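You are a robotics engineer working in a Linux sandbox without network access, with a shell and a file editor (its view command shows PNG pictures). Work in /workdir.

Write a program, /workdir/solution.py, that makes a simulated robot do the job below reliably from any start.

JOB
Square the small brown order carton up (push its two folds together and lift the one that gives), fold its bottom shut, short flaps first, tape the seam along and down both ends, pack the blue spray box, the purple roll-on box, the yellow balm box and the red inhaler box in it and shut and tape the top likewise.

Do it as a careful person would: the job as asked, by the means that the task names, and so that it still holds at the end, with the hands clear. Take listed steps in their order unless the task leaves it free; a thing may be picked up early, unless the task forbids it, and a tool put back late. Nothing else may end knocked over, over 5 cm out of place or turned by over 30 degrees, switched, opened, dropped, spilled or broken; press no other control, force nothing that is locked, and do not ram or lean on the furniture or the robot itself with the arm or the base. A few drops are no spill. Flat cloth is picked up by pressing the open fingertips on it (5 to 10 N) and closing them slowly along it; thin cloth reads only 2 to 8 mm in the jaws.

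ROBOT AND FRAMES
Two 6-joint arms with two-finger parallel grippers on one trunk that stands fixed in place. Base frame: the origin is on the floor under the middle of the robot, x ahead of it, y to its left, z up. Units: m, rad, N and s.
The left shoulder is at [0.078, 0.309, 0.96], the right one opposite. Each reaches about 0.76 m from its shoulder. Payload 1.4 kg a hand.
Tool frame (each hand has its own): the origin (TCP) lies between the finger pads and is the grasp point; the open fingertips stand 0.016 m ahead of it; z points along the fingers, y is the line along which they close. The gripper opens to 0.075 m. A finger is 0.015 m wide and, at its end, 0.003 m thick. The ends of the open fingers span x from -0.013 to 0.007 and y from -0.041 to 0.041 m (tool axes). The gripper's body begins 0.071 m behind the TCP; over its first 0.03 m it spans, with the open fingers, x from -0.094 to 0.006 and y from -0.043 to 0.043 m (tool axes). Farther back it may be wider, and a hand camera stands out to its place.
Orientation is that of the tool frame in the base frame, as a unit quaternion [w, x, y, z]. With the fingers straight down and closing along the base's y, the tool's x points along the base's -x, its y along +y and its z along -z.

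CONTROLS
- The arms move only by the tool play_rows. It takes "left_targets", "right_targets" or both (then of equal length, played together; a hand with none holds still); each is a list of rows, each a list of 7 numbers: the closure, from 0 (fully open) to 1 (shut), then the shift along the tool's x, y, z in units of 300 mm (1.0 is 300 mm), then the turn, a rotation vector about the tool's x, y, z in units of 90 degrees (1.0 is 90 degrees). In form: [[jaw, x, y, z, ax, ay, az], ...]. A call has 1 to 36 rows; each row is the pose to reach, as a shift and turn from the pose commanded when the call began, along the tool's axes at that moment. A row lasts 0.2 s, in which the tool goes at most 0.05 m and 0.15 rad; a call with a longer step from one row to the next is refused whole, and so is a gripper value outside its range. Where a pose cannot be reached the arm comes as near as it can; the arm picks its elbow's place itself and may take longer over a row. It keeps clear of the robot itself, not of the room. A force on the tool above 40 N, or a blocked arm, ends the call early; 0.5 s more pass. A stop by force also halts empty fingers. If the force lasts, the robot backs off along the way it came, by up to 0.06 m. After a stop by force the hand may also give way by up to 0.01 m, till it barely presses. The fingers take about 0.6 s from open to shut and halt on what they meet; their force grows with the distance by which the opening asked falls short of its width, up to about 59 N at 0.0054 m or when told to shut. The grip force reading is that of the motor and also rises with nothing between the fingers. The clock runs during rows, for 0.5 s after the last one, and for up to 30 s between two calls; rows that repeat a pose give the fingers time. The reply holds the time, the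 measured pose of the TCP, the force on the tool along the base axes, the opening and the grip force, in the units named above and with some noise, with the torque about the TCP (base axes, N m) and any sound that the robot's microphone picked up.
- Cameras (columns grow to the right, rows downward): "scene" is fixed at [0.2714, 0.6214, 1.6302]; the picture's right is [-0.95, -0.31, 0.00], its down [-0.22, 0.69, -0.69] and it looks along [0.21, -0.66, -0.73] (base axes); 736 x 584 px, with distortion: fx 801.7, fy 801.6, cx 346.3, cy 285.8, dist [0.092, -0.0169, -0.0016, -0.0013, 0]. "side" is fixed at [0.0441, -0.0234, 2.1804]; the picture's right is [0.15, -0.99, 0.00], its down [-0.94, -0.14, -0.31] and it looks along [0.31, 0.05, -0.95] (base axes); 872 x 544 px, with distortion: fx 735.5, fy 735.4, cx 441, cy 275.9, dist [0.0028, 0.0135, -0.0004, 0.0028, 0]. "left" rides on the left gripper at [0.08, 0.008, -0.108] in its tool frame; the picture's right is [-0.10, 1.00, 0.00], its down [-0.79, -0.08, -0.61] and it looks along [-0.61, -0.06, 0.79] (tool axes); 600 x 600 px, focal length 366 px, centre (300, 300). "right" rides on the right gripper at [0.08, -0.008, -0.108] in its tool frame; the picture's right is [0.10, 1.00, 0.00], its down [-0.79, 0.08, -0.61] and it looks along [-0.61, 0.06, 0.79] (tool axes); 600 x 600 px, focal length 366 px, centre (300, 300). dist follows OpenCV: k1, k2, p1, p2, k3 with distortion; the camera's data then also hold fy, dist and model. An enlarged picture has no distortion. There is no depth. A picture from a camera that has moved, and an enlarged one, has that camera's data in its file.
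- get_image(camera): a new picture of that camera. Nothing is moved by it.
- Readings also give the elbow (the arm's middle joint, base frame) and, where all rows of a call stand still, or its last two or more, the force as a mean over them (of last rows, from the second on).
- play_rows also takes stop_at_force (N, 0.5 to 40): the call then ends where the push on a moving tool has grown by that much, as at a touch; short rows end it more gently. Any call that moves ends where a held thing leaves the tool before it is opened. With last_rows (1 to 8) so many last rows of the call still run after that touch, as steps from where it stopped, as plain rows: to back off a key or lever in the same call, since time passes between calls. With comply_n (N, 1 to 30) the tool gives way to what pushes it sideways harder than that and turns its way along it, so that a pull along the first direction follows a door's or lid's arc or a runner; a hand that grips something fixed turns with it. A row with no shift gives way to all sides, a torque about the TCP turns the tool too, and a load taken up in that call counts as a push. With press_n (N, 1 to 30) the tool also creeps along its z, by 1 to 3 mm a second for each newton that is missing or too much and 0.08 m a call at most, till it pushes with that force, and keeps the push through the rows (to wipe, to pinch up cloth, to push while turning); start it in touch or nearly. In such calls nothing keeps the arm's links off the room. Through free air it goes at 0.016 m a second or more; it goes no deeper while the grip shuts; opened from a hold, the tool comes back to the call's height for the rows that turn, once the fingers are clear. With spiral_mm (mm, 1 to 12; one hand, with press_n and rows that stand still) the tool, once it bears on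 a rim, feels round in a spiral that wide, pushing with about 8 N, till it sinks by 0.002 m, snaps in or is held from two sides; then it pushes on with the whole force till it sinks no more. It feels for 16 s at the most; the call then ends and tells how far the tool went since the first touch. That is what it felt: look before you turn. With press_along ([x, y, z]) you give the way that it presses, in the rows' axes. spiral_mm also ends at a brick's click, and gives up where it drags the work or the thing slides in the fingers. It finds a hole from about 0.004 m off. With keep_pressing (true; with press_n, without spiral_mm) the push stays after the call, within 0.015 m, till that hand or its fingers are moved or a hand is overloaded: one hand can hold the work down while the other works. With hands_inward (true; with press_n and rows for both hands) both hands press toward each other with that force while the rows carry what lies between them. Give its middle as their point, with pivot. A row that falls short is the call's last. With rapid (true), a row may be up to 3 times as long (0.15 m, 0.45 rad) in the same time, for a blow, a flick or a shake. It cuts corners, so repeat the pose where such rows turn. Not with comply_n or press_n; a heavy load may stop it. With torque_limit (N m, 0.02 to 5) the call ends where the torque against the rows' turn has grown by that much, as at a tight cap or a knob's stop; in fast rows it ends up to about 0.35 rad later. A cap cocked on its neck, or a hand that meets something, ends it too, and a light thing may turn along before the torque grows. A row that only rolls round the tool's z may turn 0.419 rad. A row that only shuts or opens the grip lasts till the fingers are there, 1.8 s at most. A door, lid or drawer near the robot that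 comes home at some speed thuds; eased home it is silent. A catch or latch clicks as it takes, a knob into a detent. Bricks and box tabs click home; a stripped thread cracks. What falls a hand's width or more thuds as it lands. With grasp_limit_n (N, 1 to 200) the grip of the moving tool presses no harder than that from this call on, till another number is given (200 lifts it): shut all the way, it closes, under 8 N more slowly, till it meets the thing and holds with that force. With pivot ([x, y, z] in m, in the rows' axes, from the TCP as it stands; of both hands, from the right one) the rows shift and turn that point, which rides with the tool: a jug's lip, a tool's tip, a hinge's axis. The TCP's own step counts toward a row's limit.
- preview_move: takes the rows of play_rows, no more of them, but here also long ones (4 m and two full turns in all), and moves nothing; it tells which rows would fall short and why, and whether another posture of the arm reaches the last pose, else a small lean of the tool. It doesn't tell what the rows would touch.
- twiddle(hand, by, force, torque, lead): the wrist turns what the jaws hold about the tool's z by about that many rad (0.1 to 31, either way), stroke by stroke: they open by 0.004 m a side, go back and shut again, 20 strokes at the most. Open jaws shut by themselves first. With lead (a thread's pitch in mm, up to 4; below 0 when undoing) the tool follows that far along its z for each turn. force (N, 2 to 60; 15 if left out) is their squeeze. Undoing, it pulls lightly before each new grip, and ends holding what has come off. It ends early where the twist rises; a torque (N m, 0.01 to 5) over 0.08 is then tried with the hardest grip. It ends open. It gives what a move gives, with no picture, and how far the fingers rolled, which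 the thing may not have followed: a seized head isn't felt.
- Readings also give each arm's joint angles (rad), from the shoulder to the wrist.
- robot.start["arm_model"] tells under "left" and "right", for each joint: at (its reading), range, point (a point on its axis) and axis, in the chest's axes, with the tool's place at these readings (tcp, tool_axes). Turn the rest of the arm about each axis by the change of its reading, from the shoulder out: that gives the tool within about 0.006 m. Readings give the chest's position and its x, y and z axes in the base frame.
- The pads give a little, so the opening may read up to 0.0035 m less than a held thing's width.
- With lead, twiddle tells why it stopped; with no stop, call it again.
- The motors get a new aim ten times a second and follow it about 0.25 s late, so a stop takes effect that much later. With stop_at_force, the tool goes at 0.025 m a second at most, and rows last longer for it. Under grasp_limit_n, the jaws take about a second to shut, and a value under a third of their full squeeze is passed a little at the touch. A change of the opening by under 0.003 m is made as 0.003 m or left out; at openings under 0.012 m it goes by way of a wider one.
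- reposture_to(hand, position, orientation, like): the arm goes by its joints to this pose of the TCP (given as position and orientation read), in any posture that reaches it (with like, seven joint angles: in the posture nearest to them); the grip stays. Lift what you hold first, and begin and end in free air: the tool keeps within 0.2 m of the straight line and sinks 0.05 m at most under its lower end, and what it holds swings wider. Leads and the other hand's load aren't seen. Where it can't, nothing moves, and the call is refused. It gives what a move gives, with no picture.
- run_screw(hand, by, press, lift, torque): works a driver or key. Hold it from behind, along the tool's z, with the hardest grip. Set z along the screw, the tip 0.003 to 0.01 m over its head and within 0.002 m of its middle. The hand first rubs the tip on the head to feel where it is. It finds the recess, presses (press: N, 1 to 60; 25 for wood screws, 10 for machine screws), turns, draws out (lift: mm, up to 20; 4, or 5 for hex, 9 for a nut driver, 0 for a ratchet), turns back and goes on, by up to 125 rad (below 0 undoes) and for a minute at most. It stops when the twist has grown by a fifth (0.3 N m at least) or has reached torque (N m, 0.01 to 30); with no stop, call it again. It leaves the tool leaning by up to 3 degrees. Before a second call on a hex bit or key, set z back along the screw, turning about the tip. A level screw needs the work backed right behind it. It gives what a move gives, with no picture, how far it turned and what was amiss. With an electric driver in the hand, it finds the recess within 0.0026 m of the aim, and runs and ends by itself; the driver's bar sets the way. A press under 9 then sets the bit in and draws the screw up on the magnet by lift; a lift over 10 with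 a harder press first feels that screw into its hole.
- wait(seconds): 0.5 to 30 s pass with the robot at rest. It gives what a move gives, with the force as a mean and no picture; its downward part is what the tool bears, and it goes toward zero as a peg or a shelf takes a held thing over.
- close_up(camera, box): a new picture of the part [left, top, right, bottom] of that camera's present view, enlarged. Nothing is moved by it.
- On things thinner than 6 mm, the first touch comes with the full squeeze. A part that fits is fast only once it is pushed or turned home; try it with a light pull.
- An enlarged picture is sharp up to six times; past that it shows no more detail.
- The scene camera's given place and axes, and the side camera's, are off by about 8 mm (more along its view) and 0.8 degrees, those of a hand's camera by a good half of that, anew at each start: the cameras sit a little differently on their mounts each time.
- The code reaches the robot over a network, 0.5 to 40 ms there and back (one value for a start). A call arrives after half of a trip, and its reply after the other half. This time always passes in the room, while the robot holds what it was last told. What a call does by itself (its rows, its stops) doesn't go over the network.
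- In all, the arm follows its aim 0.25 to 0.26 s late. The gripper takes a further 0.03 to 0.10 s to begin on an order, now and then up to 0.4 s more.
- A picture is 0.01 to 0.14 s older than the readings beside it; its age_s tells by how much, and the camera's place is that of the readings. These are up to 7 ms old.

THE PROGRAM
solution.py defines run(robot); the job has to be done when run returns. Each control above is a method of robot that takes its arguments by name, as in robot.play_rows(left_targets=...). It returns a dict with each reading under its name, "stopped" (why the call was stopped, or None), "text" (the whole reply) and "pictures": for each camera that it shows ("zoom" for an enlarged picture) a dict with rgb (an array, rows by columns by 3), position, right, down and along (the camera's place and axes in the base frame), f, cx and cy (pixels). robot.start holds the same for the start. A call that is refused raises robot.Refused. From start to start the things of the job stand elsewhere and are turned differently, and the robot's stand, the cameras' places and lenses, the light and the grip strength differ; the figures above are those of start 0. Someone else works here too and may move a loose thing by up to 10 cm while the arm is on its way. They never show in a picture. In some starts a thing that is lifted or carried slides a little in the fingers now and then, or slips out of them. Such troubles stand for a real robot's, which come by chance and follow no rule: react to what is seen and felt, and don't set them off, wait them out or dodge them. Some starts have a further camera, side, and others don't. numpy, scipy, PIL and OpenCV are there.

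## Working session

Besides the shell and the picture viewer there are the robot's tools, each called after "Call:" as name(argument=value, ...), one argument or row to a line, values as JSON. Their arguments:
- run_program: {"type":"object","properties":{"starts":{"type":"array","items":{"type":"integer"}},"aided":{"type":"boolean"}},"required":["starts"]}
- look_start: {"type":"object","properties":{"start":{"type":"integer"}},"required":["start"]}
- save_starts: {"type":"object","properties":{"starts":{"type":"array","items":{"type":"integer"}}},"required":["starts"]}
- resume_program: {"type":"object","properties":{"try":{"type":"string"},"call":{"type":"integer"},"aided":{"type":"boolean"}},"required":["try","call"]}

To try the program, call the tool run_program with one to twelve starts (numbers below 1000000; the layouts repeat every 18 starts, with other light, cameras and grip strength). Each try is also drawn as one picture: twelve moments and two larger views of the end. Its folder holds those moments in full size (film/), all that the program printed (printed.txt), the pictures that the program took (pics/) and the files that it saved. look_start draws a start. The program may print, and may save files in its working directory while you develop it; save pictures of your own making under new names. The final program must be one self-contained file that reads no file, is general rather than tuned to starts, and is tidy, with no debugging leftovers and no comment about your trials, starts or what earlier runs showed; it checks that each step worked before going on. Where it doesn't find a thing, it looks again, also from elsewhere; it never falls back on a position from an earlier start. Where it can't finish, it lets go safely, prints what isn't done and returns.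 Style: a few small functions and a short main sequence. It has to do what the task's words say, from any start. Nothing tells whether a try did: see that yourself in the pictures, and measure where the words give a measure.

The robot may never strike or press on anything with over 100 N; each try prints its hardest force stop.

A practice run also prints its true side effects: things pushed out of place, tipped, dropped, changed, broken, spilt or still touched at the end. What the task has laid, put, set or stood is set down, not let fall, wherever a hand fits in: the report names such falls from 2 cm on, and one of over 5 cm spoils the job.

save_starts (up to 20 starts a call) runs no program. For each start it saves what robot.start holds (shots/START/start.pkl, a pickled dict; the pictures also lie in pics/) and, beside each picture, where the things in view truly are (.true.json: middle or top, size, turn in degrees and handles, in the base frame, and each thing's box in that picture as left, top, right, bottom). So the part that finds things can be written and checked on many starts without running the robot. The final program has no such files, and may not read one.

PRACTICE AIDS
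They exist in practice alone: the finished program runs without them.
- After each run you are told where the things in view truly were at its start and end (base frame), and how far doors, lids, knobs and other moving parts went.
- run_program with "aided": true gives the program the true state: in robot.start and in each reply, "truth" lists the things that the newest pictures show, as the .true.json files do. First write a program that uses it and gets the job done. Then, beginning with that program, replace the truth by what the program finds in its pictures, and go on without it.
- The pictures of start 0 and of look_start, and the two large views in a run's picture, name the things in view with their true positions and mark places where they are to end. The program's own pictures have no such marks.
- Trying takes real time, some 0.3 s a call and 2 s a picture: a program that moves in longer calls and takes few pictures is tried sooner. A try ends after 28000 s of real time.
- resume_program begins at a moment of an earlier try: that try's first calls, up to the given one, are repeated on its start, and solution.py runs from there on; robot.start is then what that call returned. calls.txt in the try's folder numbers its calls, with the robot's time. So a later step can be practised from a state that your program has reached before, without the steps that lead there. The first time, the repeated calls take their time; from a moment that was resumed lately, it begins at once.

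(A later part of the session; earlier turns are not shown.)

Call:
run_program(
  starts=[3,4,9,13],
  aided=true,
)

```text
start 3: the program ran to its end; ended at 292 s after 178 calls; force stops 0; side effects: none; picture: runs/068_start3/film.png
truly, at the start (base frame, m): small brown order carton middle [0.395, -0.147, 0.742], turned -108.0 degrees; blue spray box middle [0.285, 0.301, 0.757], turned 43.0 degrees; small brown order carton inside top [0.35, -0.133, 0.818], turned -108.0 degrees; purple roll-on box middle [0.448, 0.285, 0.757], turned -118.0 degrees; yellow balm box middle [0.401, 0.141, 0.757], turned 2.0 degrees; red inhaler box middle [0.385, 0.06, 0.781], turned 4.0 degrees; small brown order carton left bottom flap middle [0.319, -0.097, 0.748], turned to 0.0 degrees (shut 90.0, open 0.0); small brown order carton front bottom flap middle [0.308, -0.12, 0.742], turned to 0.0 degrees (shut 90.0, open 0.0); small brown order carton left wall middle [0.403, -0.124, 0.748], turned to 2.0 degrees (shut 90.0, open 0.0); small brown order carton back bottom flap middle [0.262, -0.262, 0.751], turned to 0.0 degrees (shut 90.0, open 0.0); small brown order carton right bottom flap middle [0.258, -0.287, 0.744], turned to -0.0 degrees (shut 90.0, open 0.0); small brown order carton back wall middle [0.349, -0.29, 0.751], turned to 178.0 degrees (shut 90.0, open 0.0); small brown order carton left top flap middle [0.486, -0.15, 0.748], turned to 0.0 degrees (shut 90.0, open 0.0); small brown order carton front top flap middle [0.482, -0.175, 0.742], turned to 0.0 degrees (shut 90.0, open 0.0); small brown order carton right wall middle [0.342, -0.314, 0.744], turned to 2.0 degrees (shut 90.0, open 0.0); carton leaflet middle [0.638, 0.12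, 0.873], turned -90.0 degrees
truly, at the end (base frame, m): blue spray box middle [0.285, 0.301, 0.757], turned 43.0 degrees; small brown order carton inside top [0.35, -0.133, 0.818], turned -108.0 degrees; purple roll-on box middle [0.448, 0.285, 0.757], turned -118.0 degrees; yellow balm box middle [0.401, 0.141, 0.757], turned 2.0 degrees; red inhaler box middle [0.385, 0.06, 0.781], turned 4.0 degrees; small brown order carton right bottom flap middle [0.258, -0.287, 0.744], turned to -0.0 degrees (shut 90.0, open 0.0); red tape gun middle [0.449, -0.521, 0.769], turned 10.0 degrees; small brown order carton right wall middle [0.342, -0.314, 0.744], turned to 2.0 degrees (shut 90.0, open 0.0); small brown order carton back bottom flap middle [0.262, -0.262, 0.751], turned to 0.0 degrees (shut 90.0, open 0.0); small brown order carton back wall middle [0.349, -0.29, 0.751], turned to 178.0 degrees (shut 90.0, open 0.0); small brown order carton right top flap middle [0.425, -0.341, 0.744], turned to -0.0 degrees (shut 90.0, open 0.0)
truly, parts that move: small brown order carton left bottom flap turns from 90 (shut) to 0 (open) degrees: 0 at the start, 0 to 0 on the way, 0 at the end; small brown order carton front bottom flap turns from 90 (shut) to 0 (open) degrees: 0 at the start, 0 to 0 on the way, 0 at the end; small brown order carton left wall turns from 90 (shut) to 0 (open) degrees: 2 at the start, 2 to 2 on the way, 2 at the end; small brown order carton back bottom flap turns from 90 (shut) to 0 (open) degrees: 0 at the start, 0 to 0 on the way, 0 at the end; small brown order carton right bottom flap turns from 90 (shut) to 0 (open) degrees: -0 at the start, -0 to -0 on the way, -0 at the end; small brown order carton back wall turns from 90 (shut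) to 0 (open) degrees: 178 at the start, 178 to 178 on the way, 178 at the end; small brown order carton left top flap turns from 90 (shut) to 0 (open) degrees: 0 at the start, 0 to 0 on the way, 0 at the end; small brown order carton front top flap turns from 90 (shut) to 0 (open) degrees: 0 at the start, 0 to 0 on the way, 0 at the end
done 0 get its bearings real 70s
  carton err [-3.042 -4.791 -0.181]
  fixed ['scene', 'side'] offs [ 0.3  1.1 -0.9 -0.7  0.3  0.3] [-0.5  0.6 -0.4  2.8 -1.1 -5.2]
== state 1 call 44 t=85
layout 3
61

start 4: the program ran to its end; ended at 268 s after 175 calls; force stops 0; side effects: none; picture: runs/068_start4/film.png
truly, at the start (base frame, m): small brown order carton middle [0.51, -0.115, 0.742], turned -90.0 degrees; blue spray box middle [0.475, 0.265, 0.781], turned 0.0 degrees; small brown order carton inside top [0.463, -0.115, 0.818], turned -90.0 degrees; purple roll-on box middle [0.479, 0.197, 0.781], turned 0.0 degrees; yellow balm box middle [0.541, 0.129, 0.757], turned 0.0 degrees; red inhaler box middle [0.479, 0.061, 0.781], turned 0.0 degrees; small brown order carton left bottom flap middle [0.423, -0.09, 0.748], turned to 0.0 degrees (shut 90.0, open 0.0); small brown order carton front bottom flap middle [0.419, -0.115, 0.742], turned to 0.0 degrees (shut 90.0, open 0.0); small brown order carton back bottom flap middle [0.419, -0.265, 0.751], turned to 0.0 degrees (shut 90.0, open 0.0); small brown order carton left wall middle [0.51, -0.09, 0.748], turned to 2.0 degrees (shut 90.0, open 0.0); small brown order carton back wall middle [0.51, -0.265, 0.751], turned to 178.0 degrees (shut 90.0, open 0.0); small brown order carton left top flap middle [0.597, -0.09, 0.748], turned to 0.0 degrees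 (shut 90.0, open 0.0); small brown order carton front top flap middle [0.601, -0.115, 0.742], turned to 0.0 degrees (shut 90.0, open 0.0)
truly, at the end (base frame, m): small brown order carton middle [0.51, -0.115, 0.742], turned -90.0 degrees; blue spray box middle [0.475, 0.265, 0.781], turned 0.0 degrees; small brown order carton inside top [0.463, -0.115, 0.818], turned -90.0 degrees; purple roll-on box middle [0.479, 0.197, 0.781], turned 0.0 degrees; yellow balm box middle [0.541, 0.129, 0.757], turned 0.0 degrees; red inhaler box middle [0.479, 0.061, 0.781], turned 0.0 degrees
truly, parts that move: small brown order carton left bottom flap turns from 90 (shut) to 0 (open) degrees: 0 at the start, 0 to 0 on the way, 0 at the end; small brown order carton front bottom flap turns from 90 (shut) to 0 (open) degrees: 0 at the start, 0 to 0 on the way, 0 at the end; small brown order carton back bottom flap turns from 90 (shut) to 0 (open) degrees: 0 at the start, 0 to 0 on the way, 0 at the end; small brown order carton left wall turns from 90 (shut) to 0 (open) degrees: 2 at the start, 2 to 2 on the way, 2 at the end; small brown order carton back wall turns from 90 (shut) to 0 (open) degrees: 178 at the start, 178 to 178 on the way, 178 at the end; small brown order carton left top flap turns from 90 (shut) to 0 (open) degrees: 0 at the start, 0 to 0 on the way, 0 at the end; small brown order carton front top flap turns from 90 (shut) to 0 (open) degrees: 0 at the start, 0 to 0 on the way, 0 at the end; small brown order carton back top flap turns from 90 (shut) to 0 (open) degrees: 0 at the start, 0 to 0 on the way, 0 at the end
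done 0 get its bearings real 63s
  carton err [6.683 6.732 0.722]
  fixed ['scene', 'side'] offs [-0.2  0.4  0.6  0.2 -0.2  0.2] [ 0.1  0.6 -0.1 -2.2 -0.7  2.3]
== state 1 call 43 t=76
layout 4
61

start 9: the program ran to its end; ended at 255 s after 177 calls; force stops 0; side effects: none; picture: runs/068_start9/film.png
truly, at the start (base frame, m): small brown order carton middle [0.42, -0.299, 0.742], turned -81.0 degrees; blue spray box middle [0.293, 0.153, 0.757], turned 174.0 degrees; small brown order carton inside top [0.374, -0.307, 0.818], turned -81.0 degrees; purple roll-on box middle [0.425, 0.077, 0.757], turned 27.0 degrees; yellow balm box middle [0.375, -0.021, 0.781], turned 0.0 degrees; red inhaler box middle [0.44, -0.103, 0.757], turned 162.0 degrees; small brown order carton left bottom flap middle [0.33, -0.289, 0.748], turned to 0.0 degrees (shut 90.0, open 0.0); small brown order carton front bottom flap middle [0.33, -0.314, 0.742], turned to 0.0 degrees (shut 90.0, open 0.0); small brown order carton left wall middle [0.416, -0.275, 0.748], turned to 2.0 degrees (shut 90.0, open 0.0); small brown order carton left top flap middle [0.502, -0.261, 0.748], turned to 0.0 degrees (shut 90.0, open 0.0); small brown order carton back bottom flap middle [0.354, -0.462, 0.751], turned to 0.0 degrees (shut 90.0, open 0.0); small brown order carton front top flap middle [0.51, -0.285, 0.742], turned to 0.0 degrees (shut 90.0, open 0.0); brown gift tray middle [0.5, 0.35, 0.755], turned -90.0 degrees; small brown order carton back wall middle [0.444, -0.447, 0.751], turned to 178.0 degrees (shut 90.0, open 0.0); small brown order carton right bottom flap middle [0.362, -0.486, 0.744], turned to -0.0 degrees (shut 90.0, open 0.0); small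 brown order carton right wall middle [0.448, -0.472, 0.744], turned to 2.0 degrees (shut 90.0, open 0.0)
truly, at the end (base frame, m): small brown order carton middle [0.42, -0.299, 0.742], turned -81.0 degrees; blue spray box middle [0.293, 0.153, 0.757], turned 174.0 degrees; small brown order carton inside top [0.374, -0.307, 0.818], turned -81.0 degrees; purple roll-on box middle [0.425, 0.077, 0.757], turned 27.0 degrees; yellow balm box middle [0.375, -0.021, 0.781], turned 0.0 degrees; red inhaler box middle [0.44, -0.103, 0.757], turned 162.0 degrees; small brown order carton back bottom flap middle [0.354, -0.462, 0.751], turned to 0.0 degrees (shut 90.0, open 0.0); small brown order carton right bottom flap middle [0.362, -0.486, 0.744], turned to -0.0 degrees (shut 90.0, open 0.0); small brown order carton back wall middle [0.444, -0.447, 0.751], turned to 178.0 degrees (shut 90.0, open 0.0); small brown order carton right wall middle [0.448, -0.472, 0.744], turned to 2.0 degrees (shut 90.0, open 0.0); small brown order carton front bottom flap middle [0.33, -0.314, 0.742], turned to 0.0 degrees (shut 90.0, open 0.0); red tape gun middle [0.449, -0.671, 0.769], turned 10.0 degrees; small brown order carton left bottom flap middle [0.33, -0.289, 0.748], turned to 0.0 degrees (shut 90.0, open 0.0)
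truly, parts that move: small brown order carton left bottom flap turns from 90 (shut) to 0 (open) degrees: 0 at the start, 0 to 0 on the way, 0 at the end; small brown order carton front bottom flap turns from 90 (shut) to 0 (open) degrees: 0 at the start, 0 to 0 on the way, 0 at the end; small brown order carton left wall turns from 90 (shut) to 0 (open) degrees: 2 at the start, 2 to 2 on the way, 2 at the end; small brown order carton left top flap turns from 90 (shut) to 0 (open) degrees: 0 at the start, 0 to 0 on the way, 0 at the end; small brown order carton back bottom flap turns from 90 (shut) to 0 (open) degrees: 0 at the start, 0 to 0 on the way, 0 at the end; small brown order carton front top flap turns from 90 (shut) to 0 (open) degrees: 0 at the start, 0 to 0 on the way, 0 at the end; small brown order carton back wall turns from 90 (shut) to 0 (open) degrees: 178 at the start, 178 to 178 on the way, 178 at the end; small brown order carton right bottom flap turns from 90 (shut) to 0 (open) degrees: -0 at the start, -0 to -0 on the way, -0 at the end
done 0 get its bearings real 62s
  carton err [-5.141 -0.573  0.175]
  fixed ['scene', 'side'] offs [ 0.3 -0.   0.  -0.   2.1 -1.4] [-0.1  0.7  0.   1.9 -0.3  1.8]
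== state 1 call 43 t=70
layout 9
61

start 13: the program ran to its end; ended at 284 s after 180 calls; force stops 0; side effects: none; picture: runs/068_start13/film.png
truly, at the start (base frame, m): small brown order carton middle [0.476, -0.276, 0.742], turned -102.0 degrees; blue spray box middle [0.47, 0.125, 0.781], turned -7.0 degrees; small brown order carton inside top [0.43, -0.266, 0.818], turned -102.0 degrees; purple roll-on box middle [0.536, 0.041, 0.757], turned 177.0 degrees; yellow balm box middle [0.475, -0.021, 0.781], turned 0.0 degrees; red inhaler box middle [0.509, -0.097, 0.757], turned -5.0 degrees; small brown order carton left bottom flap middle [0.395, -0.234, 0.748], turned to 0.0 degrees (shut 90.0, open 0.0); small brown order carton front bottom flap middle [0.386, -0.257, 0.742], turned to 0.0 degrees (shut 90.0, open 0.0); small brown order carton left wall middle [0.481, -0.251, 0.748], turned to 2.0 degrees (shut 90.0, open 0.0); small brown order carton back bottom flap middle [0.356, -0.404, 0.751], turned to 0.0 degrees (shut 90.0, open 0.0); small brown order carton right bottom flap middle [0.354, -0.43, 0.744], turned to -0.0 degrees (shut 90.0, open 0.0); small brown order carton back wall middle [0.445, -0.423, 0.751], turned to 178.0 degrees (shut 90.0, open 0.0); small brown order carton right wall middle [0.44, -0.448, 0.744], turned to 2.0 degrees (shut 90.0, open 0.0); small brown order carton left top flap middle [0.566, -0.269, 0.748], turned to 0.0 degrees (shut 90.0, open 0.0); small brown order carton front top flap middle [0.565, -0.295, 0.742], turned to 0.0 degrees (shut 90.0, open 0.0); small brown order carton back top flap middle [0.535, -0.441, 0.751], turned to 0.0 degrees (shut 90.0, open 0.0)
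truly, at the end (base frame, m): small brown order carton middle [0.476, -0.276, 0.742], turned -102.0 degrees; blue spray box middle [0.47, 0.125, 0.781], turned -7.0 degrees; small brown order carton inside top [0.43, -0.266, 0.818], turned -102.0 degrees; purple roll-on box middle [0.536, 0.041, 0.757], turned 177.0 degrees; yellow balm box middle [0.475, -0.021, 0.781], turned 0.0 degrees; red inhaler box middle [0.509, -0.097, 0.757], turned -5.0 degrees; small brown order carton right bottom flap middle [0.354, -0.43, 0.744], turned to -0.0 degrees (shut 90.0, open 0.0); small brown order carton back bottom flap middle [0.356, -0.404, 0.751], turned to 0.0 degrees (shut 90.0, open 0.0); small brown order carton right wall middle [0.44, -0.448, 0.744], turned to 2.0 degrees (shut 90.0, open 0.0); small brown order carton back wall middle [0.445, -0.423, 0.751], turned to 178.0 degrees (shut 90.0, open 0.0)
truly, parts that move: small brown order carton left bottom flap turns from 90 (shut) to 0 (open) degrees: 0 at the start, 0 to 0 on the way, 0 at the end; small brown order carton front bottom flap turns from 90 (shut) to 0 (open) degrees: 0 at the start, 0 to 0 on the way, 0 at the end; small brown order carton left wall turns from 90 (shut) to 0 (open) degrees: 2 at the start, 2 to 2 on the way, 2 at the end; small brown order carton back bottom flap turns from 90 (shut) to 0 (open) degrees: 0 at the start, 0 to 0 on the way, 0 at the end; small brown order carton right bottom flap turns from 90 (shut) to 0 (open) degrees: -0 at the start, -0 to -0 on the way, -0 at the end; small brown order carton back wall turns from 90 (shut) to 0 (open) degrees: 178 at the start, 178 to 178 on the way, 178 at the end; small brown order carton right wall turns from 90 (shut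) to 0 (open) degrees: 2 at the start, 2 to 2 on the way, 2 at the end; small brown order carton left top flap turns from 90 (shut) to 0 (open) degrees: 0 at the start, 0 to 0 on the way, 0 at the end
done 0 get its bearings real 65s
  carton err [ 8.354  1.01  -0.193]
  fixed ['scene', 'side'] offs [-0.1  0.2  0.1 -2.9 -0.8 -1. ] [-0.2  0.8  0.9 -3.  -0.2  4.1]
== state 1 call 45 t=77
layout 13
61
```

```bash
cd /workdir; ls; wc -l src/*.py
```

```text
dev
pics
runs
shots
solution.py
src
start0
tools
v
x
   97 src/harness.py
  148 src/p1_geometry.py
  350 src/p2_arm.py
  242 src/p3_vision.py
  298 src/p4_things.py
  382 src/p5_boxes.py
  144 src/p6_square.py
   13 src/p9_main.py
 1674 total
```

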